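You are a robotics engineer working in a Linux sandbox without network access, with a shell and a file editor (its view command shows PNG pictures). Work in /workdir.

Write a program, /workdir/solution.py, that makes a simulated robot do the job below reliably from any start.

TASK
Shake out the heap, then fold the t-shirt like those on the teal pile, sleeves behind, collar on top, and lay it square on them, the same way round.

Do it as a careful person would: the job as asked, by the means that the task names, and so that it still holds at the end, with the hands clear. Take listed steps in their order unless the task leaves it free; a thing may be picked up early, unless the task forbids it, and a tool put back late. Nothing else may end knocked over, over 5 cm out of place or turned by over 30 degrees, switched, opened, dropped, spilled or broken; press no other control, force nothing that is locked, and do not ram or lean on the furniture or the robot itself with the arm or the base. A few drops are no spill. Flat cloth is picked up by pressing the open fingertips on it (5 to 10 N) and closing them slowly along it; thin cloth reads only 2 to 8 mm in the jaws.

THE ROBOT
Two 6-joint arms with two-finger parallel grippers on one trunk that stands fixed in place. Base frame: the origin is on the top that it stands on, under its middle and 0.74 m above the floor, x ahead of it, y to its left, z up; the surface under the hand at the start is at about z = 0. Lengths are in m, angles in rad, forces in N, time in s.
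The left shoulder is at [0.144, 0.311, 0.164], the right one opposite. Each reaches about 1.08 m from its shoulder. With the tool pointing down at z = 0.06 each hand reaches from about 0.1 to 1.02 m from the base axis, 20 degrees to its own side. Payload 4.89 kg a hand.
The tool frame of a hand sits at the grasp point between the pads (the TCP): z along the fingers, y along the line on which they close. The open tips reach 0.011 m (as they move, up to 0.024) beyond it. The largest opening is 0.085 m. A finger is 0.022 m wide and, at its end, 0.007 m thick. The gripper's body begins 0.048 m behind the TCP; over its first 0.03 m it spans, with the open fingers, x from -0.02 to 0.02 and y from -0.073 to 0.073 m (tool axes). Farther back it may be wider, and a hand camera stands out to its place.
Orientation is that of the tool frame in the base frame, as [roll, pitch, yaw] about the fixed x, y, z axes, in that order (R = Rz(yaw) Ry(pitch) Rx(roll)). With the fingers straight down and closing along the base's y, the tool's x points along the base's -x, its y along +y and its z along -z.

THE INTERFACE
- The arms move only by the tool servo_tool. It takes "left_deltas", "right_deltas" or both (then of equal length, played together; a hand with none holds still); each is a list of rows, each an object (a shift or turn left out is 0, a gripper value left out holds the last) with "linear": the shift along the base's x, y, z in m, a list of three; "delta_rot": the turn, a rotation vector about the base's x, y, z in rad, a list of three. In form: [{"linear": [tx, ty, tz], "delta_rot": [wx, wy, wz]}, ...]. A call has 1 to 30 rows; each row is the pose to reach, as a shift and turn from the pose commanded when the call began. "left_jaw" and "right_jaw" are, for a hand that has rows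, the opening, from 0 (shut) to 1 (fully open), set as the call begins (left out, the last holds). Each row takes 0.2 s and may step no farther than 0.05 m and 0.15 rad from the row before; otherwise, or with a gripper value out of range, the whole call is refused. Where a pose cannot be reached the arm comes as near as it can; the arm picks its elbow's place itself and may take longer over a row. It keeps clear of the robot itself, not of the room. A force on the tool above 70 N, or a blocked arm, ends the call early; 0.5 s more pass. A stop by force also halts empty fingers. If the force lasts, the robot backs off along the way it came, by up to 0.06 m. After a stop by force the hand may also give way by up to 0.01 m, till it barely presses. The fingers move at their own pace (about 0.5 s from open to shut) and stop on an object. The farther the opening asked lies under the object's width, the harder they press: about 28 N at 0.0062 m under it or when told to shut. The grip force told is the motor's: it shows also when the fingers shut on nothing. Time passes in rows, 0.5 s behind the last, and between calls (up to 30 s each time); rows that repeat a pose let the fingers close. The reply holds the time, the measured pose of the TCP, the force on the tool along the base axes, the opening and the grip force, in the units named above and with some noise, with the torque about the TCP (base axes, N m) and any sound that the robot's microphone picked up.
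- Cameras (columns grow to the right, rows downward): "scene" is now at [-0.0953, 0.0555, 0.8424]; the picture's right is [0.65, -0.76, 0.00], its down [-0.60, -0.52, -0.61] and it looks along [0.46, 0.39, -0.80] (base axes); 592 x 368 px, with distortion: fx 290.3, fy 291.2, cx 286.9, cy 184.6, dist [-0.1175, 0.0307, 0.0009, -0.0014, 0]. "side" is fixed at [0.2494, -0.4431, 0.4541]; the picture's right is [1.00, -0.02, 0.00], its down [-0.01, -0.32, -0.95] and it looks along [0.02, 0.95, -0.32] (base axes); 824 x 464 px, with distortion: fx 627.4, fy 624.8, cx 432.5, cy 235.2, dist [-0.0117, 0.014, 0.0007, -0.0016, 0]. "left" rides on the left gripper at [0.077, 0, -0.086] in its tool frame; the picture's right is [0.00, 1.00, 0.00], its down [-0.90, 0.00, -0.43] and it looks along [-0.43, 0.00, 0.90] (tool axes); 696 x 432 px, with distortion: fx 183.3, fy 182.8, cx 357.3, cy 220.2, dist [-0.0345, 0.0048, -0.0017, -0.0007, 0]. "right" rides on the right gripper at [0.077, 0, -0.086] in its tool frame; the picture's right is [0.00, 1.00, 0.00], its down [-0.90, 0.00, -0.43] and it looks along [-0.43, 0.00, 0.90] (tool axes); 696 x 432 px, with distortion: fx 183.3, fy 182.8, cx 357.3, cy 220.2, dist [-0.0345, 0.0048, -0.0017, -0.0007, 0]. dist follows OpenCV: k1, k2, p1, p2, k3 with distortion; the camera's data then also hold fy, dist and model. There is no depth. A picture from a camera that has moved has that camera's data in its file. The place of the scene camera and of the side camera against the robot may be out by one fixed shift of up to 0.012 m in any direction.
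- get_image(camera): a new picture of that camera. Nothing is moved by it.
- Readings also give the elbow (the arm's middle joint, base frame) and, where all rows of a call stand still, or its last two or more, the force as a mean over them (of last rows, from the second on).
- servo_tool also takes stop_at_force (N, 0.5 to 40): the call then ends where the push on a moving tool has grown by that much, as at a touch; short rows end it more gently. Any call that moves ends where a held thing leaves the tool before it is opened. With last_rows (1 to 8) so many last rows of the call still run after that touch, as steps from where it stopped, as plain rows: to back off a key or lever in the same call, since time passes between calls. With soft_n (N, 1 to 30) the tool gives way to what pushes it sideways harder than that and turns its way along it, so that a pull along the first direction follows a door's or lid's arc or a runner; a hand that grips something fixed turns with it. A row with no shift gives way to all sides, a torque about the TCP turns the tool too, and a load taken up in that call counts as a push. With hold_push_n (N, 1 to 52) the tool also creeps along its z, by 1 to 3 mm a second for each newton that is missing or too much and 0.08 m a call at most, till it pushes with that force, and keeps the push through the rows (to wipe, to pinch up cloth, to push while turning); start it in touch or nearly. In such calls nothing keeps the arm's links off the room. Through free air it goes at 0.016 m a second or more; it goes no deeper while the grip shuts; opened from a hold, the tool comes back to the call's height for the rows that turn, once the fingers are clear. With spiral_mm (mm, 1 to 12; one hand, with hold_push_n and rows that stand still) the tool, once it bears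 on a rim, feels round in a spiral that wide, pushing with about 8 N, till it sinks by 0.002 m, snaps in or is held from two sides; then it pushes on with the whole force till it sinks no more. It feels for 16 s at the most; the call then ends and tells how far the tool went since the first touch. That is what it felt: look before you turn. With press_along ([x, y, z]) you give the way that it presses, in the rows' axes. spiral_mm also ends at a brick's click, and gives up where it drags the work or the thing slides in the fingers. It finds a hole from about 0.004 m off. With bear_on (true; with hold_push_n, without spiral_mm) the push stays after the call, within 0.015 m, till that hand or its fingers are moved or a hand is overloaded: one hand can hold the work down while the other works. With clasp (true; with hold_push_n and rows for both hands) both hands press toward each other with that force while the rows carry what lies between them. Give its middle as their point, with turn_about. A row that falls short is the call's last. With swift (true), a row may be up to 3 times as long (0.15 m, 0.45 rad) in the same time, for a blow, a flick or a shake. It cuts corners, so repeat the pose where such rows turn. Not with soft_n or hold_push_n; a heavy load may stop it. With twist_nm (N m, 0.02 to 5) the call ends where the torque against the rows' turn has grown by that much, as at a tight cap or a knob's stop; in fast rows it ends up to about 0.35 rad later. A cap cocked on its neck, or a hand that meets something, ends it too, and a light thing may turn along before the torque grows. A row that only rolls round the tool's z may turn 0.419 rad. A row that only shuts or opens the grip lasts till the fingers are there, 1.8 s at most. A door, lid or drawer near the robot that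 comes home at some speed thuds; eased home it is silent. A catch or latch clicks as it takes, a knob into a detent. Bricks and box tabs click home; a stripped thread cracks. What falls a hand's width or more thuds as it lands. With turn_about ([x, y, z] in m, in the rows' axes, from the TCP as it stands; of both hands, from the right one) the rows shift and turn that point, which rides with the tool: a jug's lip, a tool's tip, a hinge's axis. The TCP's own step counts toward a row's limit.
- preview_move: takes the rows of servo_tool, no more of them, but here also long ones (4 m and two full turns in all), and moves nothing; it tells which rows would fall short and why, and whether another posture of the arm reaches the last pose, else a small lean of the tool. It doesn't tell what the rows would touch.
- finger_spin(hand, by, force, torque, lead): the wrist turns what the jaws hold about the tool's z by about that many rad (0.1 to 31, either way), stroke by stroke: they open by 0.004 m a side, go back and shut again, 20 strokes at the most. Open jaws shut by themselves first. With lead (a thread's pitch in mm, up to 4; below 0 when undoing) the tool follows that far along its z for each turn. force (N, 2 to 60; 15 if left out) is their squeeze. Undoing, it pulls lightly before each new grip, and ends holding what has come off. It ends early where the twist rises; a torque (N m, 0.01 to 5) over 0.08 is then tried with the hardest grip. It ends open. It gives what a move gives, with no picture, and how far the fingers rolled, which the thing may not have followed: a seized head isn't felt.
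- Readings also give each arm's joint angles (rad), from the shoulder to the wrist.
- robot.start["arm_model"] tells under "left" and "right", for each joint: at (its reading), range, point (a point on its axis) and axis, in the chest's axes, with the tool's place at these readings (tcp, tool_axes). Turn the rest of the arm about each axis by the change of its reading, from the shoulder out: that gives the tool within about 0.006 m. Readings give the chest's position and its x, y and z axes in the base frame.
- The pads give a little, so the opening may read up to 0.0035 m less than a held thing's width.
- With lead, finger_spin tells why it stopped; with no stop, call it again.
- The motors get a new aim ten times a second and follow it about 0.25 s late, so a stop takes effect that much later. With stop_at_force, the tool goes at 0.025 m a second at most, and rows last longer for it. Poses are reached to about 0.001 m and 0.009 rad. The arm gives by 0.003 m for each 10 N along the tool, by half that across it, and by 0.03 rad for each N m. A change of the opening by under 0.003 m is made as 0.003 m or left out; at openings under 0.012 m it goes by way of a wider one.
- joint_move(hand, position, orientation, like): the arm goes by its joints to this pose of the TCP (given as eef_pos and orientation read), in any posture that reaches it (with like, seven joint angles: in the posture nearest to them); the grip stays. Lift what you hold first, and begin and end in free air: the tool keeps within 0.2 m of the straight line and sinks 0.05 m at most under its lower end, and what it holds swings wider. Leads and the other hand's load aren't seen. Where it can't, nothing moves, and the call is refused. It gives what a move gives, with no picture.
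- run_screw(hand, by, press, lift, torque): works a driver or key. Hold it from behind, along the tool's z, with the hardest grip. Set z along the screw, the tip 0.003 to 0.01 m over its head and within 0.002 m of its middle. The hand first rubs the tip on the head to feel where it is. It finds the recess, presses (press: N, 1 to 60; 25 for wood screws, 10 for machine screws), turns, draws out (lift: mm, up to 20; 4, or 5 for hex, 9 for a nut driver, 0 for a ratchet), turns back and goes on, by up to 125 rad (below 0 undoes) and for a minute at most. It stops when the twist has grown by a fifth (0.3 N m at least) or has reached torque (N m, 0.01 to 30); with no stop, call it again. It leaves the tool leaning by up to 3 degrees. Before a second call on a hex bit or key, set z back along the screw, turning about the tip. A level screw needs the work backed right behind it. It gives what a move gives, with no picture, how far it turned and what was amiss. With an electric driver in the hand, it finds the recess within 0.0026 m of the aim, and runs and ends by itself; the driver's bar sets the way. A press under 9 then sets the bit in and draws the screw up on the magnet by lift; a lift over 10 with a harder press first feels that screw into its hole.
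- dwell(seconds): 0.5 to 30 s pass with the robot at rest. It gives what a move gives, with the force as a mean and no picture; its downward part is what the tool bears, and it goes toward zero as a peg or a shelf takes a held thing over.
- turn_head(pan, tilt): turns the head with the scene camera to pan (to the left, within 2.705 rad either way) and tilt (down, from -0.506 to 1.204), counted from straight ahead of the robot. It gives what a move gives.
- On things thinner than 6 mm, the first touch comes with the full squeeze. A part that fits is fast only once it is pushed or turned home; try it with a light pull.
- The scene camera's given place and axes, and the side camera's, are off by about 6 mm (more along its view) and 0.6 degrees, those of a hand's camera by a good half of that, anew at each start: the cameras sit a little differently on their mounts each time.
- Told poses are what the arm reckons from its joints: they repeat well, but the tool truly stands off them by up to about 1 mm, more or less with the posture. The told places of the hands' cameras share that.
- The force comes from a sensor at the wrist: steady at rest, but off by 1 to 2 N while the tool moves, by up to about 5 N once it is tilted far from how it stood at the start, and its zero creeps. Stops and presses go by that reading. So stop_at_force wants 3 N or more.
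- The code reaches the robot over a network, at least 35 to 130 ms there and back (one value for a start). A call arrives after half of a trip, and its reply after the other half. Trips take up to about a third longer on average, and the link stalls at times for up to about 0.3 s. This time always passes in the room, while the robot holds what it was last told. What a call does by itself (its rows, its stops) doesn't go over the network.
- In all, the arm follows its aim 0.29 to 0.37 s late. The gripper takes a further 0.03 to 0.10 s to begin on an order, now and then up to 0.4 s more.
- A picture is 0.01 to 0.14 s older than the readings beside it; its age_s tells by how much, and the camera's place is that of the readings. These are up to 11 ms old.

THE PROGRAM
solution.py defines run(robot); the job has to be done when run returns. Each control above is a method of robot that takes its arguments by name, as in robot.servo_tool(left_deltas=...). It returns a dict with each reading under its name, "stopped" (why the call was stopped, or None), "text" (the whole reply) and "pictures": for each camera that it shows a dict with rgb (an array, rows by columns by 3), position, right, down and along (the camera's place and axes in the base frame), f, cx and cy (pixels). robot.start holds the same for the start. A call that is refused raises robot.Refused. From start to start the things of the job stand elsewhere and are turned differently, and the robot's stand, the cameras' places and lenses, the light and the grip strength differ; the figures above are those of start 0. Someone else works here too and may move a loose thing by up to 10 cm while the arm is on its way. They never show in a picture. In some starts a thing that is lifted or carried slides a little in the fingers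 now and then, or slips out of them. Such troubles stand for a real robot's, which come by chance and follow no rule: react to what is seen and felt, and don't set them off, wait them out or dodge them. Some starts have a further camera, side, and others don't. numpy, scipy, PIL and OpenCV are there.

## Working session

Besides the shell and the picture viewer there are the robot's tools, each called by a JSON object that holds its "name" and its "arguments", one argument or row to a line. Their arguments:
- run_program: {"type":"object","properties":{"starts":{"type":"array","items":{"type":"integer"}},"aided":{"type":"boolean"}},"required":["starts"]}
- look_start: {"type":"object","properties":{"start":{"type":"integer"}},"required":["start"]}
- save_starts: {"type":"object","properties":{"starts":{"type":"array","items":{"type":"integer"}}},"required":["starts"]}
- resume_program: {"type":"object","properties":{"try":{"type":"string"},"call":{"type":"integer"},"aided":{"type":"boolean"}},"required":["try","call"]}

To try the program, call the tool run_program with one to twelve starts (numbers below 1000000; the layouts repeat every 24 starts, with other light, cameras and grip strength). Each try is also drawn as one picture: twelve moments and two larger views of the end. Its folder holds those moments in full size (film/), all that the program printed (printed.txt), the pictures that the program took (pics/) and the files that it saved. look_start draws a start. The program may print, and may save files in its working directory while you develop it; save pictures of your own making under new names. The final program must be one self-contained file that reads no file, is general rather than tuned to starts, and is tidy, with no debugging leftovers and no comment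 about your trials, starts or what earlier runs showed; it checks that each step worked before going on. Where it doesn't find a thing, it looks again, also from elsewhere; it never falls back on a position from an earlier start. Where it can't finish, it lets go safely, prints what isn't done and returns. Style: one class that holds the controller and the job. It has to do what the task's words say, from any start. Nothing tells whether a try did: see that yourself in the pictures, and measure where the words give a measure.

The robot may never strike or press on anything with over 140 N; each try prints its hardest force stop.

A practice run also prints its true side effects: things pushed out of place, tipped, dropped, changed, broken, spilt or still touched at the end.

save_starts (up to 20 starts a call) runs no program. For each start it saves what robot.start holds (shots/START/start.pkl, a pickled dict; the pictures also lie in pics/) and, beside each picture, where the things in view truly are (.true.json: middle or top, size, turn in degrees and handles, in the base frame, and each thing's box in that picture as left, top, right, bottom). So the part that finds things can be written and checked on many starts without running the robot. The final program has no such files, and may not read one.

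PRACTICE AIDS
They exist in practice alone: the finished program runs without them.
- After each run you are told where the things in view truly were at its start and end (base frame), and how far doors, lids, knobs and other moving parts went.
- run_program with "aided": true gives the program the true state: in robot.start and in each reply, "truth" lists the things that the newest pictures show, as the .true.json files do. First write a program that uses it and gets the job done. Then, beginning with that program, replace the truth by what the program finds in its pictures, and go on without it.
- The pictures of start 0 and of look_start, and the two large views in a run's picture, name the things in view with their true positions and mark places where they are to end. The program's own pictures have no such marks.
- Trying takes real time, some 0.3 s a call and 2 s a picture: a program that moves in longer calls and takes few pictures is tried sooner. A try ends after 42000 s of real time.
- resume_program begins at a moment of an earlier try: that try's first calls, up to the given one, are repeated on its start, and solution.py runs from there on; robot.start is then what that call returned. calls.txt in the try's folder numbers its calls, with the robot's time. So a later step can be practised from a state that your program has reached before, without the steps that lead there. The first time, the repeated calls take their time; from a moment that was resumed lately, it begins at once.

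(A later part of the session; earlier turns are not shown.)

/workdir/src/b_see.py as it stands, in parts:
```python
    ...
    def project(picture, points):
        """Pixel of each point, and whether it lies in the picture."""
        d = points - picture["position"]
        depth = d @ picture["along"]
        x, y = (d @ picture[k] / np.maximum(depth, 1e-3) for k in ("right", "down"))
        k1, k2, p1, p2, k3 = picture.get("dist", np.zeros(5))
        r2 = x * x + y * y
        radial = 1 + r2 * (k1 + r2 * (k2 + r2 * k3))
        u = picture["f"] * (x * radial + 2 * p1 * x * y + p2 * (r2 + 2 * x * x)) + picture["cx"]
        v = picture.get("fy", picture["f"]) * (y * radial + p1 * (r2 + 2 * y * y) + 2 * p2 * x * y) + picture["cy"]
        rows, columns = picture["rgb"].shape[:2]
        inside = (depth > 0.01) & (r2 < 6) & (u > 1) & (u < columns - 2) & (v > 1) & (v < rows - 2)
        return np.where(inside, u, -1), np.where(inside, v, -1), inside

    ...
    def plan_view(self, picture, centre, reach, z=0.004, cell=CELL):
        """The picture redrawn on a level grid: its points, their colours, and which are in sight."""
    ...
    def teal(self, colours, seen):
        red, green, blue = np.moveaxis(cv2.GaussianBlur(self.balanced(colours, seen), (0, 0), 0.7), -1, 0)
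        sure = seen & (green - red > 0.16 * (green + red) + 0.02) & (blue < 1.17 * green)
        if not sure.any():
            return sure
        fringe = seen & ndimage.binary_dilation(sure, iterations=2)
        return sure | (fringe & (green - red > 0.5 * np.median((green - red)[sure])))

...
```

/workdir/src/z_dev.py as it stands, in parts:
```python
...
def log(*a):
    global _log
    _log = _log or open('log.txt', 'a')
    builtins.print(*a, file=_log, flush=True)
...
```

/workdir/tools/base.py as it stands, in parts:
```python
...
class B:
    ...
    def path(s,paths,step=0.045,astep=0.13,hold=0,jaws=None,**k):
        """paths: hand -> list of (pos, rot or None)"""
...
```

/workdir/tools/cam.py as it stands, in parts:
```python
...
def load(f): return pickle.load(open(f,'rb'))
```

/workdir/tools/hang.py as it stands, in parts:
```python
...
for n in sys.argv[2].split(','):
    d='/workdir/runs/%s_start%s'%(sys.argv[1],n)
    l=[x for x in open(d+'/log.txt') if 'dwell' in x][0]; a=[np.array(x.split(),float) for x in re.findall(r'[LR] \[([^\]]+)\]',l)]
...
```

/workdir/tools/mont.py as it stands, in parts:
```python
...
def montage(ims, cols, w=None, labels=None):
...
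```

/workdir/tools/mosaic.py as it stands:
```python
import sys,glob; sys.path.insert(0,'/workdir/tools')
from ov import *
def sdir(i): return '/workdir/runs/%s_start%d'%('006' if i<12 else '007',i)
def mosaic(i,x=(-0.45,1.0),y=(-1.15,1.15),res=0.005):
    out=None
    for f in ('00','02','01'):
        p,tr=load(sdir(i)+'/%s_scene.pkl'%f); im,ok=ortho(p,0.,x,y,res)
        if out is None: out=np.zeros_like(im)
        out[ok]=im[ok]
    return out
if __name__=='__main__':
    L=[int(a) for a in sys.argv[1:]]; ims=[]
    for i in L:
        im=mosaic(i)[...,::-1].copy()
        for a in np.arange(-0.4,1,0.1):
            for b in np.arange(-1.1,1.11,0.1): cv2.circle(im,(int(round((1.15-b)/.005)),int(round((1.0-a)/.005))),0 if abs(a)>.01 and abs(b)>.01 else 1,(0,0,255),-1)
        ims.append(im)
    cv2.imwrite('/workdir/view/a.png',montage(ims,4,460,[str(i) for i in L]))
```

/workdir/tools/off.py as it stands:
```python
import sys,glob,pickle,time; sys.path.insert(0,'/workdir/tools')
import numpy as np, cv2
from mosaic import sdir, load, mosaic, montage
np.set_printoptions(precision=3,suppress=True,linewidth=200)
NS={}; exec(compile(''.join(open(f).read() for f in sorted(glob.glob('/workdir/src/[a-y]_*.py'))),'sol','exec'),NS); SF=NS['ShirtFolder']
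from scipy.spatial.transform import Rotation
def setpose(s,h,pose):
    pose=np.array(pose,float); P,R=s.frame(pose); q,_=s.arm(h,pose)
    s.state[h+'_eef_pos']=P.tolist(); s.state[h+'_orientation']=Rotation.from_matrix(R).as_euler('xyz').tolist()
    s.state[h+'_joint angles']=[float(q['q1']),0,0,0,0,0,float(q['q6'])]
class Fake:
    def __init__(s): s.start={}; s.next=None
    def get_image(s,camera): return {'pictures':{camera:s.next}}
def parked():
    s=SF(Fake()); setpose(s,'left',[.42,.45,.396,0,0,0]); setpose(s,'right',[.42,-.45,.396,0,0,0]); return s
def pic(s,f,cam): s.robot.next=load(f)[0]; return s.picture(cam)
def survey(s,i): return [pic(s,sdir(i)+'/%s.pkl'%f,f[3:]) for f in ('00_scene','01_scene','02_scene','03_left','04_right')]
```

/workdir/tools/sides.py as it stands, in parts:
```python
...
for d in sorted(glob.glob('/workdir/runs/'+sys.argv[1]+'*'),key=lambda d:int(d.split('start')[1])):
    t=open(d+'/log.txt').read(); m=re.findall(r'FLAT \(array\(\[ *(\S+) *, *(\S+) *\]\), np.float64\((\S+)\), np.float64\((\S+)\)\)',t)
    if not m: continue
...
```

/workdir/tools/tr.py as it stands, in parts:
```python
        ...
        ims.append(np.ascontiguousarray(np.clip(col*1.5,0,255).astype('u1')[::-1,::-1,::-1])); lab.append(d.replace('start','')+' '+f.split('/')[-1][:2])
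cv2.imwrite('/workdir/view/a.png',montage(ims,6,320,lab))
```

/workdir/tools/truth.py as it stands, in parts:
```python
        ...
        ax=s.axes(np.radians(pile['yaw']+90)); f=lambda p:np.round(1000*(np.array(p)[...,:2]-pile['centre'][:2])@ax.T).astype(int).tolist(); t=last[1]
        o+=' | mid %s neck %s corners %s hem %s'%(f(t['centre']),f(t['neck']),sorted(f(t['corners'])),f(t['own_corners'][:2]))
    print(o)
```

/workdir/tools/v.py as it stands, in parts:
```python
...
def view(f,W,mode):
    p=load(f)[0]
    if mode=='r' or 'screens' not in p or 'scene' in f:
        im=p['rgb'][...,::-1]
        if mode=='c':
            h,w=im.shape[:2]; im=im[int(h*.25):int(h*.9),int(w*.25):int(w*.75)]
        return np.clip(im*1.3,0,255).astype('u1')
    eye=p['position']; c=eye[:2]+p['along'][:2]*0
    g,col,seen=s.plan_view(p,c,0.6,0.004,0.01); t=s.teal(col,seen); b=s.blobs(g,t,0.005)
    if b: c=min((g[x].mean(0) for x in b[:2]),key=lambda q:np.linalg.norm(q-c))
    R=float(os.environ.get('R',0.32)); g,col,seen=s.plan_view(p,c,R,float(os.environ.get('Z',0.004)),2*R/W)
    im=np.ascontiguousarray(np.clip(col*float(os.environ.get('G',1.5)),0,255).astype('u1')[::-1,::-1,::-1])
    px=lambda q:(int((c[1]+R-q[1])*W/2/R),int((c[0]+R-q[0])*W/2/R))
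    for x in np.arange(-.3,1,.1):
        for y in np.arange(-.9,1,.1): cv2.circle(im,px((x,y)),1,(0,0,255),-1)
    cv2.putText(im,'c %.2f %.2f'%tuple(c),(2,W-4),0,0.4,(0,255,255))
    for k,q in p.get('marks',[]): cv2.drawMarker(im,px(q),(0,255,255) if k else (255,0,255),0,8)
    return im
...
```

```bash
cd /workdir; for d in runs/039*; do echo == $d; grep -E "^STEP|^HEM|AMISS|FAIL|INJECT|SIZE|CHECK" $d/log.txt | sed 's/np.float64//g' | sed -E 's/([0-9]\.[0-9]{4})[0-9]+/\1/g' | awk '/^STEP/{if($2!="spread_out"&&$2!="let_go")printf "%s@%d ",$2,$3; next} /^HEM/{sub(/.*\[ *[-0-9.]+ +/,""); printf "[%s p%s a%s l%s] ",$1,$(NF-6),$(NF-2),$NF; next} /^CHECK/{printf "{over %s} ",$4; next} {printf "<%s> ",substr($0,1,70)}'; echo; done
```

```text
== runs/039_start1104
survey@0 take_off@27 fold_side@27 [0.625] p0.0001 a0.030 l0.166] shake_out@60 <INJECT [0, -5, ('left',)]> <FAIL shake_out 99.8 injected> <FAIL spread_out 99.8 injected> <FAIL fold_side 99.8 injected> fold_side@105 [0.774] p0.0013 a0.055 l0.281] shake_out@109 [0.855] p0.0001 a0.100 l0.328] shake_out@152 [0.85 p0.0052 a0.123 l0.403] shake_out@186 [0.845] p0.0016 a0.076 l0.389] shake_out@227 [0.793] p0.0005 a0.055 l0.196] shake_out@266 [0.855] p0.0003 a0.074 l0.358] shake_out@306 <FAIL shake_out 331.2 a move was stopped: stopped in row 1 (right hand)> <FAIL spread_out 331.2 a move was stopped: stopped in row 1 (right hand> <FAIL fold_side 331.2 a move was stopped: stopped in row 1 (right hand)> take_off@337 fold_side@337 [0.641] p0.0019 a0.049 l0.355] shake_out@339 [0.829] p0.0037 a0.070 l0.253] shake_out@377 [0.985] p0.0004 a0.097 l0.334] turn_over@412 [0.998] p0.0052 a0.139 l0.435] turn_over@453 [0.985] p0.0000 a0.137 l0.435] <AMISS ((0.0), (0.2043))> fold_side@504 <SIZE fold_side [0.434 0.298]> halve@525 <SIZE halve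 [0.439 0.163]> stack@550 <SIZE stack [0.216 0.169]> square_up@581 {over 0.015} {over 0.015} {over 0.015} {over 0.015} check@608 {over 0.015} 
== runs/039_start1107
survey@0 take_off@26 fold_side@26 [0.627] p0.0001 a0.030 l0.164] shake_out@58 <INJECT [0, -5, ('left', 'right')]> <FAIL shake_out 97.9 injected> <FAIL spread_out 97.9 injected> <FAIL fold_side 97.9 injected> fold_side@99 <FAIL spread_out 133.1 the shirt was not found> <FAIL fold_side 133.1 the shirt was not found> take_off@136 fold_side@136 <FAIL spread_out 169.7 the shirt was not found> <FAIL fold_side 169.7 the shirt was not found> fold_side@171 <FAIL spread_out 203.4 the shirt was not found> <FAIL fold_side 203.4 the shirt was not found> take_off@205 fold_side@205 <FAIL spread_out 236.7 the shirt was not found> <FAIL fold_side 236.7 the shirt was not found> fold_side@239 <FAIL spread_out 271.1 the shirt was not found> <FAIL fold_side 271.1 the shirt was not found> take_off@273 fold_side@273 <FAIL spread_out 306.2 the shirt was not found> <FAIL fold_side 306.2 the shirt was not found> fold_side@309 <FAIL spread_out 342.1 the shirt was not found> <FAIL fold_side 342.1 the shirt was not found> 
== runs/039_start1110
survey@0 take_off@26 fold_side@26 [0.621] p0.0001 a0.029 l0.166] shake_out@59 <INJECT [0, -7, ('right',)]> <FAIL shake_out 87.6 injected> <FAIL spread_out 87.6 injected> <FAIL fold_side 87.6 injected> fold_side@94 [0.699] p0.0000 a0.032 l0.142] shake_out@95 [0.872] p0.0009 a0.074 l0.323] shake_out@138 <FAIL shake_out 162.1 a move was stopped: stopped in row 5 (right hand)> <FAIL spread_out 162.1 a move was stopped: stopped in row 5 (right hand> <FAIL fold_side 162.1 a move was stopped: stopped in row 5 (right hand)> take_off@168 fold_side@168 [0.921] p0.0013 a0.058 l0.244] shake_out@171 [0.698] p0.0011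 a0.042 l0.163] shake_out@212 [0.536] p0.0010 a0.050 l0.259] shake_out@247 <FAIL shake_out 277.6 a move was stopped: stopped in row 12 (left hand)> <FAIL spread_out 277.6 a move was stopped: stopped in row 12 (left hand> <FAIL fold_side 277.6 a move was stopped: stopped in row 12 (left hand)> fold_side@285 [0.772] p0.0004 a0.047 l0.180] shake_out@291 [0.855] p0.0001 a0.105 l0.341] shake_out@336 [0.904] p0.0043 a0.113 l0.385] turn_over@372 [0.895] p0.0000 a0.132 l0.444] <AMISS ((0.0125), (0.1832))> turn_over@408 [0.884] p0.0052 a0.124 l0.399] turn_over@442 [0.837] p0.0001 a0.137 l0.451] shake_out@471 [0.856] p0.0001 a0.106 l0.358] shake_out@514 [0.902] p0.0047 a0.114 l0.385] turn_over@552 [0.926] p0.0001 a0.112 l0.381] <AMISS ((0.0101), (0.1709))> 
== runs/039_start1112
survey@0 take_off@25 fold_side@25 [0.628] p0.0002 a0.030 l0.169] shake_out@57 [0.99 p0.0021 a0.097 l0.312] turn_over@102 <INJECT [0, 5, ('left',)]> <FAIL turn_over 122.0 injected> <FAIL spread_out 122.0 injected> <FAIL fold_side 122.0 injected> fold_side@127 [0.737] p0.0030 a0.040 l0.215] shake_out@128 [0.788] p0.0001 a0.067 l0.266] shake_out@170 [0.553] p0.0001 a0.047 l0.266] shake_out@205 [0.857] p0.0043 a0.084 l0.314] shake_out@250 [0.878] p0.0001 a0.108 l0.359] shake_out@294 [0.844] p0.0001 a0.086 l0.382] shake_out@336 [0.847] p0.0028 a0.096 l0.377] shake_out@375 [0.864] p0.0049 a0.096 l0.363] shake_out@421 [0.904] p0.0002 a0.113 l0.398] turn_over@460 [0.869] p0.0049 a0.136 l0.442] shake_out@494 [0.848] p0.0050 a0.107 l0.368] 
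== runs/039_start1113
survey@0 take_off@24 fold_side@24 [0.625] p0.0001 a0.030 l0.177] shake_out@56 [0.989] p0.0022 a0.097 l0.297] turn_over@108 <INJECT [0, -7, ('right',)]> <FAIL turn_over 131.9 injected> <FAIL spread_out 131.9 injected> <FAIL fold_side 131.9 injected> fold_side@138 [0.81 p0.0002 a0.072 l0.257] shake_out@140 [0.853] p0.0001 a0.087 l0.304] shake_out@191 [0.878] p0.0001 a0.116 l0.387] shake_out@231 [0.91 p0.0001 a0.080 l0.370] shake_out@280 [0.832] p0.0001 a0.065 l0.372] shake_out@321 <FAIL shake_out 370.4 the hands found no way to their goals> <FAIL spread_out 370.4 the hands found no way to their goals> <FAIL fold_side 370.4 the hands found no way to their goals> take_off@372 fold_side@372 [0.833] p0.0001 a0.066 l0.378] shake_out@373 <FAIL shake_out 407.7 the left hand fell short of its goal> <FAIL spread_out 407.7 the left hand fell short of its goal> <FAIL fold_side 407.7 the left hand fell short of its goal> fold_side@409 [0.832] p0.0001 a0.065 l0.377] shake_out@411 <FAIL shake_out 446.0 the left hand fell short of its goal> <FAIL spread_out 446.0 the left hand fell short of its goal> <FAIL fold_side 446.0 the left hand fell short of its goal> take_off@448 fold_side@448 [0.7 p0.0001 a0.064 l0.298] shake_out@451 <FAIL shake_out 485.5 the left hand fell short of its goal> <FAIL spread_out 485.5 the left hand fell short of its goal> <FAIL fold_side 485.5 the left hand fell short of its goal> fold_side@487 [0.694] p0.0001 a0.064 l0.299] shake_out@491 <FAIL shake_out 525.2 the left hand fell short of its goal> <FAIL spread_out 525.2 the left hand fell short of its goal> <FAIL fold_side 525.2 the left hand fell short of its goal> take_off@527 fold_side@527 [0.707] p0.0001 a0.064 l0.296] 
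== runs/039_start1114
survey@0 take_off@27 fold_side@27 [0.618] p0.0001 a0.029 l0.165] shake_out@52 [0.991] p0.0020 a0.098 l0.309] turn_over@95 [0.997] p0.0001 a0.142 l0.435] <AMISS ((0.0), (0.2110))> <INJECT [0, 4, ('left',)]> <FAIL fold_side 144.3 injected> fold_side@147 [0.994] p0.0001 a0.142 l0.435] <AMISS ((0.0), (0.2119))> fold_side@170 <SIZE fold_side [0.442 0.328]> halve@192 <SIZE halve [0.439 0.178]> stack@213 <SIZE stack [0.214 0.175]> square_up@246 {over 0.012} {over 0.013} check@257 {over 0.012} 
== runs/039_start1117
survey@0 take_off@27 fold_side@27 [0.618] p0.0001 a0.029 l0.171] shake_out@59 [0.99 p0.0024 a0.098 l0.328] turn_over@100 [1. p0.0001 a0.142 l0.437] <AMISS ((0.0), (0.2471))> fold_side@156 <SIZE fold_side [0.439 0.334]> <INJECT [0, 5, ('right',)]> <FAIL fold_side 180.3 injected> fold_side@184 <SIZE fold_side [0.438 0.267]> halve@206 <SIZE halve [0.434 0.179]> stack@226 <SIZE stack [0.217 0.182]> square_up@254 {over 0.016} {over 0.016} {over 0.010} check@274 {over 0.010} 
== runs/039_start1120
survey@0 take_off@28 fold_side@28 [0.62 p0.0001 a0.030 l0.176] shake_out@61 [0.99 p0.0026 a0.101 l0.329] turn_over@106 [1.005] p0.0001 a0.143 l0.440] <AMISS ((0.0), (0.2413))> fold_side@164 <SIZE fold_side [0.439 0.332]> halve@186 <SIZE halve [0.442 0.179]> <INJECT [0, 5, ('left',)]> <FAIL halve 211.9 injected> halve@216 <SIZE halve [0.437 0.193]> stack@253 <SIZE stack [0.236 0.189]> square_up@283 {over 0.015} {over 0.017} {over 0.017} check@305 {over 0.017} check@310 {over 0.016} take_off@314 {over 0.015} shake_out@315 fold_side@352 [0.778] p0.0052 a0.100 l0.429] shake_out@356 [0.744] p0.0014 a0.079 l0.304] shake_out@422 [0.829] p0.0002 a0.124 l0.422] shake_out@468 [0.859] p0.0001 a0.079 l0.414] 
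== runs/039_start1121
survey@0 take_off@27 fold_side@27 [0.63 p0.0001 a0.030 l0.168] shake_out@58 [0.991] p0.0022 a0.097 l0.317] turn_over@101 [1.001] p0.0001 a0.144 l0.439] <AMISS ((0.0), (0.2297))> fold_side@153 <SIZE fold_side [0.444 0.334]> halve@175 <SIZE halve [0.443 0.18 ]> stack@196 <SIZE stack [0.217 0.178]> <INJECT [0, 6, ('left',)]> <FAIL stack 221.8 injected> stack@226 <SIZE stack [0.267 0.208]> <FAIL stack 230.3 the shirt is not folded to size> take_off@232 fold_side@232 [0.674] p0.0001 a0.035 l0.198] shake_out@234 [0.881] p0.0008 a0.062 l0.311] shake_out@269 [0.872] p0.0002 a0.077 l0.286] shake_out@309 [0.986] p0.0001 a0.095 l0.306] turn_over@350 [0.992] p0.0001 a0.143 l0.440] turn_over@398 [0.987] p0.0048 a0.149 l0.440] turn_over@434 [0.991] p0.0001 a0.148 l0.439] <AMISS ((0.0), (0.2500))> fold_side@485 <SIZE fold_side [0.442 0.341]> halve@507 <SIZE halve [0.444 0.177]> stack@530 <SIZE stack [0.217 0.175]> square_up@564 {over 0.004} {over 0.007} check@575 {over 0.007} 
== runs/039_start1122
survey@0 take_off@25 fold_side@25 [0.625] p0.0001 a0.030 l0.167] shake_out@57 [0.992] p0.0019 a0.098 l0.300] turn_over@104 [1.004] p0.0001 a0.146 l0.443] <AMISS ((0.0), (0.2476))> fold_side@155 <SIZE fold_side [0.445 0.332]> halve@181 <SIZE halve [0.443 0.183]> stack@204 <SIZE stack [0.217 0.181]> square_up@233 {over 0.013} {over 0.012} <FAIL injected> <FAIL injected> take_off@248 {over 0.012} shake_out@249 fold_side@288 [0.761] p0.0041 a0.084 l0.304] shake_out@293 [0.844] p0.0012 a0.089 l0.426] shake_out@338 [0.892] p0.0001 a0.134 l0.441] turn_over@374 [0.838] p0.0048 a0.116 l0.427] shake_out@425 [0.854] p0.0002 a0.077 l0.330] shake_out@470 [0.915] p0.0042 a0.066 l0.281] shake_out@509 [0.819] p0.0002 a0.099 l0.440] 
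== runs/039_start1125
survey@0 take_off@23 fold_side@23 [0.624] p0.0001 a0.030 l0.176] shake_out@55 [0.987] p0.0022 a0.097 l0.309] turn_over@93 [0.999] p0.0001 a0.143 l0.438] <AMISS ((0.0), (0.2345))> fold_side@158 <SIZE fold_side [0.444 0.331]> halve@181 <SIZE halve [0.442 0.179]> stack@202 <SIZE stack [0.215 0.178]> <INJECT [0, -5, ('right',)]> <FAIL stack 230.1 injected> stack@235 <FAIL stack 272.9 the shirt was not found> take_off@275 {over 0.007} shake_out@277 fold_side@326 [0.822] p0.0049 a0.078 l0.357] shake_out@330 [0.871] p0.0002 a0.064 l0.276] shake_out@373 [0.866] p0.0040 a0.086 l0.389] shake_out@415 [0.794] p0.0003 a0.080 l0.281] shake_out@464 [0.822] p0.0032 a0.107 l0.389] shake_out@505 [0.98 p0.0032 a0.113 l0.352] turn_over@554 [0.992] p0.0001 a0.138 l0.432] <AMISS ((0.0), (0.2200))> fold_side@612 <SIZE fold_side [0.442 0.392]> <FAIL fold_side 615.8 the first side is not folded in> fold_side@617 <SIZE fold_side [0.443 0.393]> <FAIL fold_side 620.9 the first side is not folded in> take_off@623 fold_side@623 [0.906] p0.0001 a0.123 l0.435] <AMISS ((0.0027), (0.1766))> 
== runs/039_start1127
survey@0 take_off@26 fold_side@26 [0.626] p0.0001 a0.030 l0.173] shake_out@58 [0.988] p0.0010 a0.094 l0.328] turn_over@114 [1. p0.0001 a0.116 l0.350] turn_over@165 <FAIL turn_over 213.8 the left hand fell short of its goal> <FAIL spread_out 213.8 the left hand fell short of its goal> <FAIL fold_side 213.8 the left hand fell short of its goal> fold_side@222 [0.896] p0.0002 a0.062 l0.208] shake_out@224 [0.829] p0.0001 a0.081 l0.296] shake_out@294 [0.884] p0.0002 a0.126 l0.420] <AMISS ((0.0144), (0.1886))> turn_over@338 [0.91 p0.0044 a0.109 l0.419] turn_over@400 [0.945] p0.0001 a0.122 l0.429] <AMISS ((0.0056), (0.1623))> turn_over@430 [0.876] p0.0037 a0.111 l0.417] shake_out@488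 [0.858] p0.0051 a0.106 l0.371] 
```

```bash
cd /workdir && cat > tools/seq.py <<'EOF'
"""seq.py run starts [W] [C]: every look picture that a pinch was planned from, with the true corners (hem red, cuffs blue, neck white)"""
from off import *
import os,re
s=parked(); W=int(sys.argv[3]) if len(sys.argv)>3 else 300; C=int(sys.argv[4]) if len(sys.argv)>4 else 6; ims=[];lab=[]; R=0.33
for n in sys.argv[2].split(','):
    d='/workdir/runs/%s_start%s'%(sys.argv[1],n); T=[eval(l[6:]) for l in open(d+'/log.txt') if l.startswith('TRUTH')]
    fs=sorted(glob.glob(d+'/*.pkl'),key=lambda f:int(os.path.basename(f).split('_')[0])); fs=[f for f in fs if re.search('_look|downle|downri',f)]
    for k,f in enumerate(fs):
        p=load(f)[0]
        if not ('marks' in p or f==fs[-1]) or not re.search(os.environ.get('M','.'),f): continue
        c=p['position'][:2]; t=[x for x in (T[k] if len(T)==len(fs) else []) if 'snow' in x['name']]
        if t: c=np.array(t[0]['centre'][:2])
        g,col,seen=s.plan_view(p,c,R,0.004,2*R/W); m=s.teal(col,seen); im=np.ascontiguousarray(np.clip(col*150/np.median(col[m][:,1]) if m.any() else col,0,255).astype('u1')[::-1,::-1,::-1])
        px=lambda q:(int((c[1]+R-q[1])*W/2/R),int((c[0]+R-q[0])*W/2/R))
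        for j,q in p.get('marks',[]):
            if not j: cv2.drawMarker(im,px(q),(255,0,255),0,10,2)
        if t:
            for q,cc in zip(t[0]['own_corners']+[t[0]['neck']],[(0,0,255)]*2+[(255,0,0)]*2+[(0,255,255)]): cv2.circle(im,px(q),3,cc,1)
        cv2.putText(im,'c %.2f %.2f'%tuple(c),(2,W-4),0,0.4,(0,0,255)); ims.append(im); lab.append(n+' '+os.path.basename(f)[:9])
cv2.imwrite('/workdir/view/'+os.environ.get('O','a')+'.png',montage(ims,C,W,lab))
EOF
tools/py tools/seq.py 039 1127,1104,1110 320 6; grep -v TRUTH runs/039_start1127/log.txt | sed -n '/STEP shake_out/,/FAIL spread/p' | head -70 | cut -c1-235
```

```text
STEP shake_out 58.4 
STAGE [ 0.24 -0.26] 1.05 cpu 11
PLAN shake_out cost 3.2 apart 0.010
PLAN   left slack 0.032 [ 0.241 -0.223  0.006 -3.393  0.378 -0.035] [-0.004 -0.292  0.04  -2.611 -0.172  0.193] spin 45 leans 0.38 0.26
PLAN   right slack 0.027 [ 0.294 -0.418  0.005  0.285  0.257  0.013] [ 0.334 -0.487  0.04   1.066  0.053 -0.449] spin 45 leans 0.26 0.45
    servo_tool 9 t 73.8 real 13 L [ 0.241 -0.222  0.135 -3.392  0.38  -0.039] [-0.8, 0.3, 0.4] 0.0593 R [ 0.295 -0.418  0.133  0.285  0.264  0.011] [-0.6, -0.9, 0.0] 0.0601 
    servo_tool 4 t 76.3 real 42 L [ 0.239 -0.223  0.006 -3.394  0.375 -0.035] [-0.7, 0.4, 0.7] 0.0593 R [ 0.294 -0.418  0.004  0.286  0.256  0.009] [-1.2, -0.4, 1.3] 0.0605 
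    servo_tool 1 t 78.1 real 54 L [ 0.24  -0.223  0.003 -3.392  0.375 -0.037] [-2.3, 1.4, 7.9] 0.0429 R [ 0.294 -0.418  0.005  0.288  0.257  0.005] [-2.1, -0.2, 6.0] 0.0429 
    servo_tool 1 t 79.5 real 56 L [ 0.241 -0.224  0.004 -3.39   0.377 -0.032] [0.1, 1.1, 5.4] 0.0285 R [ 0.295 -0.418  0.007  0.29   0.254  0.005] [-0.6, 2.5, 8.8] 0.025 
    servo_tool 1 t 80.8 real 52 L [ 0.24  -0.224  0.005 -3.393  0.378 -0.027] [-1.9, -1.2, 7.8] 0.0144 R [ 0.295 -0.418  0.008  0.289  0.252  0.011] [-0.6, 0.8, 7.3] 0.0133 
    servo_tool 1 t 86.5 real 189 L [ 0.24  -0.224  0.005 -3.392  0.377 -0.03 ] [-0.5, -0.6, 7.4] 0.0055 R [ 0.295 -0.419  0.008  0.291  0.249  0.008] [-0.5, 1.5, 6.1] 0.0062 
PINCH shake_out [0.0055, 0.0062]
    servo_tool 18 t 91.2 real 115 L [ 0.246 -0.043  0.396 -2.611 -0.027  0.053] [0.4, -0.3, -0.8] 0.0031 R [ 0.422 -0.145  0.397  1.056  0.056 -0.226] [-0.2, -0.2, 0.5] 0.0059 
    servo_tool 1 t 92.7 real 36 L [ 0.239 -0.039  0.4   -2.613 -0.029  0.045] [0.1, 0.0, -0.4] 0.0031 R [ 0.432 -0.151  0.4    1.071  0.053 -0.225] [0.1, 0.5, 0.5] 0.0055 
    servo_tool 1 t 93.6 real 19 L [ 0.23  -0.034  0.4   -2.615 -0.029  0.054] [0.2, 0.1, -0.3] 0.0031 R [ 0.44  -0.157  0.399  1.07   0.054 -0.233] [-0.4, 0.5, 0.6] 0.0055 
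    servo_tool 1 t 94.5 real 19 L [ 0.222 -0.03   0.401 -2.608 -0.03   0.054] [0.1, 0.0, -0.4] 0.0031 R [ 0.449 -0.16   0.4    1.06   0.052 -0.233] [-0.3, 0.0, 0.6] 0.0055 
    servo_tool 1 t 95.5 real 21 L [ 0.212 -0.024  0.4   -2.608 -0.03   0.047] [0.1, 0.0, -0.2] 0.0031 R [ 0.458 -0.166  0.4    1.066  0.053 -0.223] [-0.5, 0.0, 1.1] 0.0055 
    servo_tool 1 t 96.5 real 19 L [ 0.204 -0.019  0.4   -2.618 -0.03   0.055] [0.3, 0.0, -0.2] 0.0031 R [ 0.466 -0.17   0.4    1.071  0.046 -0.231] [-0.4, 0.4, 1.0] 0.0055 
    servo_tool 1 t 97.4 real 19 L [ 0.196 -0.015  0.4   -2.611 -0.038  0.055] [0.4, 0.1, -0.2] 0.0031 R [ 0.475 -0.176  0.4    1.069  0.059 -0.231] [-0.8, 0.1, 0.8] 0.0055 
    servo_tool 1 t 98.3 real 21 L [ 0.187 -0.009  0.4   -2.613 -0.03   0.047] [0.3, -0.3, -0.4] 0.0031 R [ 0.484 -0.181  0.4    1.06   0.047 -0.231] [-0.7, 0.5, 0.8] 0.0055 
    servo_tool 1 t 99.3 real 21 L [ 0.178 -0.004  0.4   -2.605 -0.03   0.055] [0.9, -0.2, -0.2] 0.0031 R [ 0.492 -0.186  0.4    1.067  0.058 -0.228] [-1.3, 0.6, 0.2] 0.0055 
    servo_tool 1 t 100.2 real 24 L [ 0.169  0.     0.4   -2.615 -0.031  0.047] [1.4, -0.4, 0.1] 0.0031 R [ 0.501 -0.19   0.4    1.066  0.05  -0.228] [-0.9, 0.9, 0.5] 0.0055 
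    servo_tool 1 t 101.1 real 21 L [ 0.161  0.005  0.4   -2.617 -0.033  0.058] [3.4, -1.8, -0.5] 0.0031 R [ 0.509 -0.196  0.4    1.064  0.053 -0.229] [-3.1, 1.5, 0.4] 0.0055 
    servo_tool 14 t 104.6 real 78 L [ 0.161  0.007  0.401 -2.608 -0.03   0.054] [3.2, -1.8, -0.3] 0.0031 R [ 0.51  -0.197  0.398  1.069  0.054 -0.228] [-2.4, 1.9, 1.2] 0.0055 
    servo_tool 13 t 108.1 real 77 L [-0.008 -0.29   0.041 -2.607 -0.171  0.183] [3.6, -1.1, 0.2] 0.0031 R [ 0.339 -0.489  0.042  1.065  0.051 -0.452] [-2.0, 1.9, 2.5] 0.0055 
    servo_tool 5 t 110.0 real 36 L [-0.017 -0.282  0.163 -2.609 -0.168  0.188] [0.3, -0.1, -0.6] 0.0254 R [ 0.342 -0.508  0.163  1.066  0.05  -0.447] [0.0, -0.2, 2.0] 0.0257 
DONE shake_out 110.0 
    servo_tool 10 t 113.2 real 36 L [ 0.2   -0.     0.17  -2.61   0.001  0.002] [0.2, 0.1, 0.2] 0.0254 R [ 0.289 -0.181  0.441  1.003  0.172  0.302] [-0.7, -0.3, -1.5] 0.085 
    servo_tool 3 t 114.9 real 16 L [ 0.2   -0.     0.17  -2.61   0.001  0.002] [0.3, 0.3, 0.0] 0.0254 R [ 0.362 -0.144  0.405  0.994 -0.166  0.306] [0.1, 1.2, -2.5] 0.085 
HEM [0.938 0.988] print 0.0010 cut 0.01 area 0.094 length 0.328
STEP turn_over 114.9 
STAGE [ 0.48 -0.2 ] -3.14 cpu 18
PLAN turn_over cost 2.3 apart 0.021
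PLAN   left slack 0.026 [ 0.199 -0.106 -0.002 -0.646  0.036  0.048] [ 0.31  -0.06   0.012 -1.571  0.06   0.   ] spin -53 leans 0.06 0.06
PLAN   right slack 0.011 [ 0.419 -0.272 -0.002 -0.646  0.036  0.048] [ 0.31  -0.34   0.012 -1.571  0.26   0.   ] spin -53 leans 0.06 0.26
    servo_tool 9 t 135.3 real 198 L [ 0.2   -0.106  0.126 -0.642  0.038  0.044] [0.0, 0.4, 0.2] 0.0593 R [ 0.42  -0.272  0.125 -0.645  0.04   0.053] [0.6, 1.2, -0.6] 0.0593 
    servo_tool 4 t 137.0 real 16 L [ 0.199 -0.105 -0.002 -0.646  0.04   0.053] [0.0, 0.2, 0.3] 0.0593 R [ 0.419 -0.272 -0.002 -0.641  0.033  0.053] [-0.4, 0.2, -0.6] 0.0593 
    servo_tool 1 t 138.5 real 22 L [ 0.199 -0.105 -0.001 -0.653  0.037  0.049] [-0.7, 1.4, 6.0] 0.0425 R [ 0.42  -0.271 -0.    -0.648  0.028  0.045] [-1.0, 0.9, 7.8] 0.0429 
    servo_tool 1 t 139.8 real 20 L [ 0.199 -0.106  0.    -0.655  0.033  0.053] [1.3, 1.8, 7.0] 0.0254 R [ 0.42  -0.272  0.001 -0.648  0.033  0.051] [-0.6, -1.5, 7.6] 0.0242 
    servo_tool 1 t 141.2 real 19 L [ 0.199 -0.107  0.001 -0.657  0.037  0.062] [-0.9, -1.1, 7.5] 0.0133 R [ 0.42  -0.272  0.002 -0.648  0.032  0.054] [-0.9, 0.0, 3.5] 0.0144 
    servo_tool 1 t 146.9 real 111 L [ 0.199 -0.107  0.001 -0.653  0.035  0.058] [0.1, -1.0, 7.8] 0.0051 R [ 0.42  -0.272  0.002 -0.648  0.03   0.052] [-4.6, 0.9, 19.4] 0.0047 
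PINCH turn_over [0.0051, 0.0047]
    servo_tool 26 t 153.4 real 143 L [ 0.539 -0.105  0.487 -1.242 -0.123  0.196] [0.4, -0.4, -0.2] 0.0047 R [ 0.627 -0.369  0.487 -1.243 -0.087  0.158] [0.6, 0.8, -1.6] 0.0043 
    servo_tool 26 t 159.3 real 133 L [ 0.309 -0.061  0.012 -1.569  0.053  0.   ] [0.4, 0.1, 0.3] 0.0047 R [ 0.311 -0.34   0.013 -1.57   0.257 -0.002] [-1.2, -0.3, 0.6] 0.0043 
    servo_tool 7 t 161.7 real 43 L [ 0.239 -0.06   0.09  -1.569  0.061  0.   ] [0.2, 0.2, 0.2] 0.0257 R [ 0.239 -0.339  0.097 -1.572  0.478 -0.005] [-2.0, -1.3, 0.3] 0.0254 
DONE turn_over 161.7 
    servo_tool 6 t 163.7 real 9 L [ 0.239 -0.06   0.089 -1.57   0.063 -0.002] [0.4, 0.2, 0.1] 0.0257 R [ 0.488 -0.269  0.375 -2.003 -0.342 -0.001] [2.0, 1.2, -1.5] 0.085 
    servo_tool 3 t 165.4 real 1 L [ 0.239 -0.06   0.089 -1.57   0.063 -0.002] [0.0, 0.3, -0.2] 0.0257 R [ 0.411 -0.271  0.41  -2.002 -0.008 -0.002] [0.1, 0.2, -0.4] 0.085 
HEM [3.098 1.   ] print 0.0001 cut 0.00 area 0.116 length 0.350
STEP turn_over 165.4 
STAGE [ 0.27 -0.29] 0.65 cpu 27
PLAN turn_over cost 9.5 apart 0.010
PLAN   left slack 0.013 [ 0.289 -0.063 -0.001 -1.612 -0.055  0.127] [ 0.321 -0.077  0.012 -0.916 -0.048 -0.037] spin 40 leans 0.14 0.06
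PLAN   right slack 0.000 [ 0.277 -0.335  0.003 -1.612 -0.039  0.502] [ 0.489 -0.296  0.012 -0.916 -0.048 -0.037] spin 40 leans 0.50 0.06
    servo_tool 6 t 194.8 real 21 L [ 0.289 -0.063  0.128 -1.62  -0.058  0.129] [0.2, -0.1, -0.1] 0.0597 R [ 0.278 -0.336  0.131 -1.61   0.042  0.503] [-0.2, 1.3, -3.0] 0.0601 
    servo_tool 4 t 196.4 real 4 L [ 0.289 -0.062 -0.001 -1.609 -0.058  0.126] [0.6, -0.1, 0.4] 0.0597 R [ 0.278 -0.335  0.003 -1.615 -0.035  0.503] [0.0, 0.9, -2.4] 0.0601 
    servo_tool 1 t 198.2 real 18 L [ 0.288 -0.062  0.    -1.61  -0.046  0.122] [-4.0, 0.9, 9.1] 0.0406 R [ 0.278 -0.335  0.005 -1.614 -0.031  0.505] [0.1, -0.3, 7.4] 0.0429 
    servo_tool 1 t 199.7 real 20 L [ 0.289 -0.062  0.001 -1.609 -0.052  0.128] [-2.8, 0.6, 7.0] 0.0277 R [ 0.278 -0.333  0.006 -1.616 -0.037  0.499] [-1.5, 5.3, 6.6] 0.0254 
    servo_tool 1 t 201.0 real 20 L [ 0.29  -0.063  0.002 -1.609 -0.058  0.126] [1.4, 1.2, 7.2] 0.0117 R [ 0.279 -0.334  0.007 -1.619 -0.046  0.506] [2.5, 2.5, 6.3] 0.0129 
    servo_tool 1 t 206.8 real 86 L [ 0.29  -0.063  0.002 -1.61  -0.064  0.132] [1.3, -1.4, 7.9] 0.0035 R [ 0.279 -0.334  0.007 -1.617 -0.043  0.505] [-0.1, 1.6, 10.5] 0.0043 
PINCH turn_over [0.0035, 0.0043]
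    servo_tool 30 t 213.8 real 95 L [ 0.033 -0.306  0.487 -1.045  0.209  0.435] [0.4, -0.9, 0.6] 0.0035 R [ 0.168 -0.546  0.487 -1.031  0.474  0.426] [-2.0, 1.4, -2.7] 0.0043 
FAIL turn_over 213.8 the left hand fell short of its goal
FAIL spread_out 213.8 the left hand fell short of its goal
STEP shake_out 224.4 
STAGE [ 0.24 -0.22] 1.22 cpu 27
PLAN shake_out cost 4.3 apart 0.024
PLAN   left slack 0.015 [ 0.377 -0.031  0.002 -0.29   0.017  0.057] [ 0.372 -0.427  0.04  -1.844  0.058  0.184] spin -89 leans 0.06 0.19
PLAN   right slack 0.009 [ 0.26  -0.338  0.006  0.951  0.267  0.271] [ 0.006 -0.294  0.04  -0.603 -0.331  0.248] spin -89 leans 0.38 0.41
    servo_tool 12 t 254.7 real 24 L [ 0.377 -0.031  0.129 -0.283  0.019  0.058] [0.4, -0.3, 0.7] 0.0597 R [ 0.259 -0.339  0.133  0.951  0.275  0.274] [-1.1, 0.5, -1.1] 0.0593 
```

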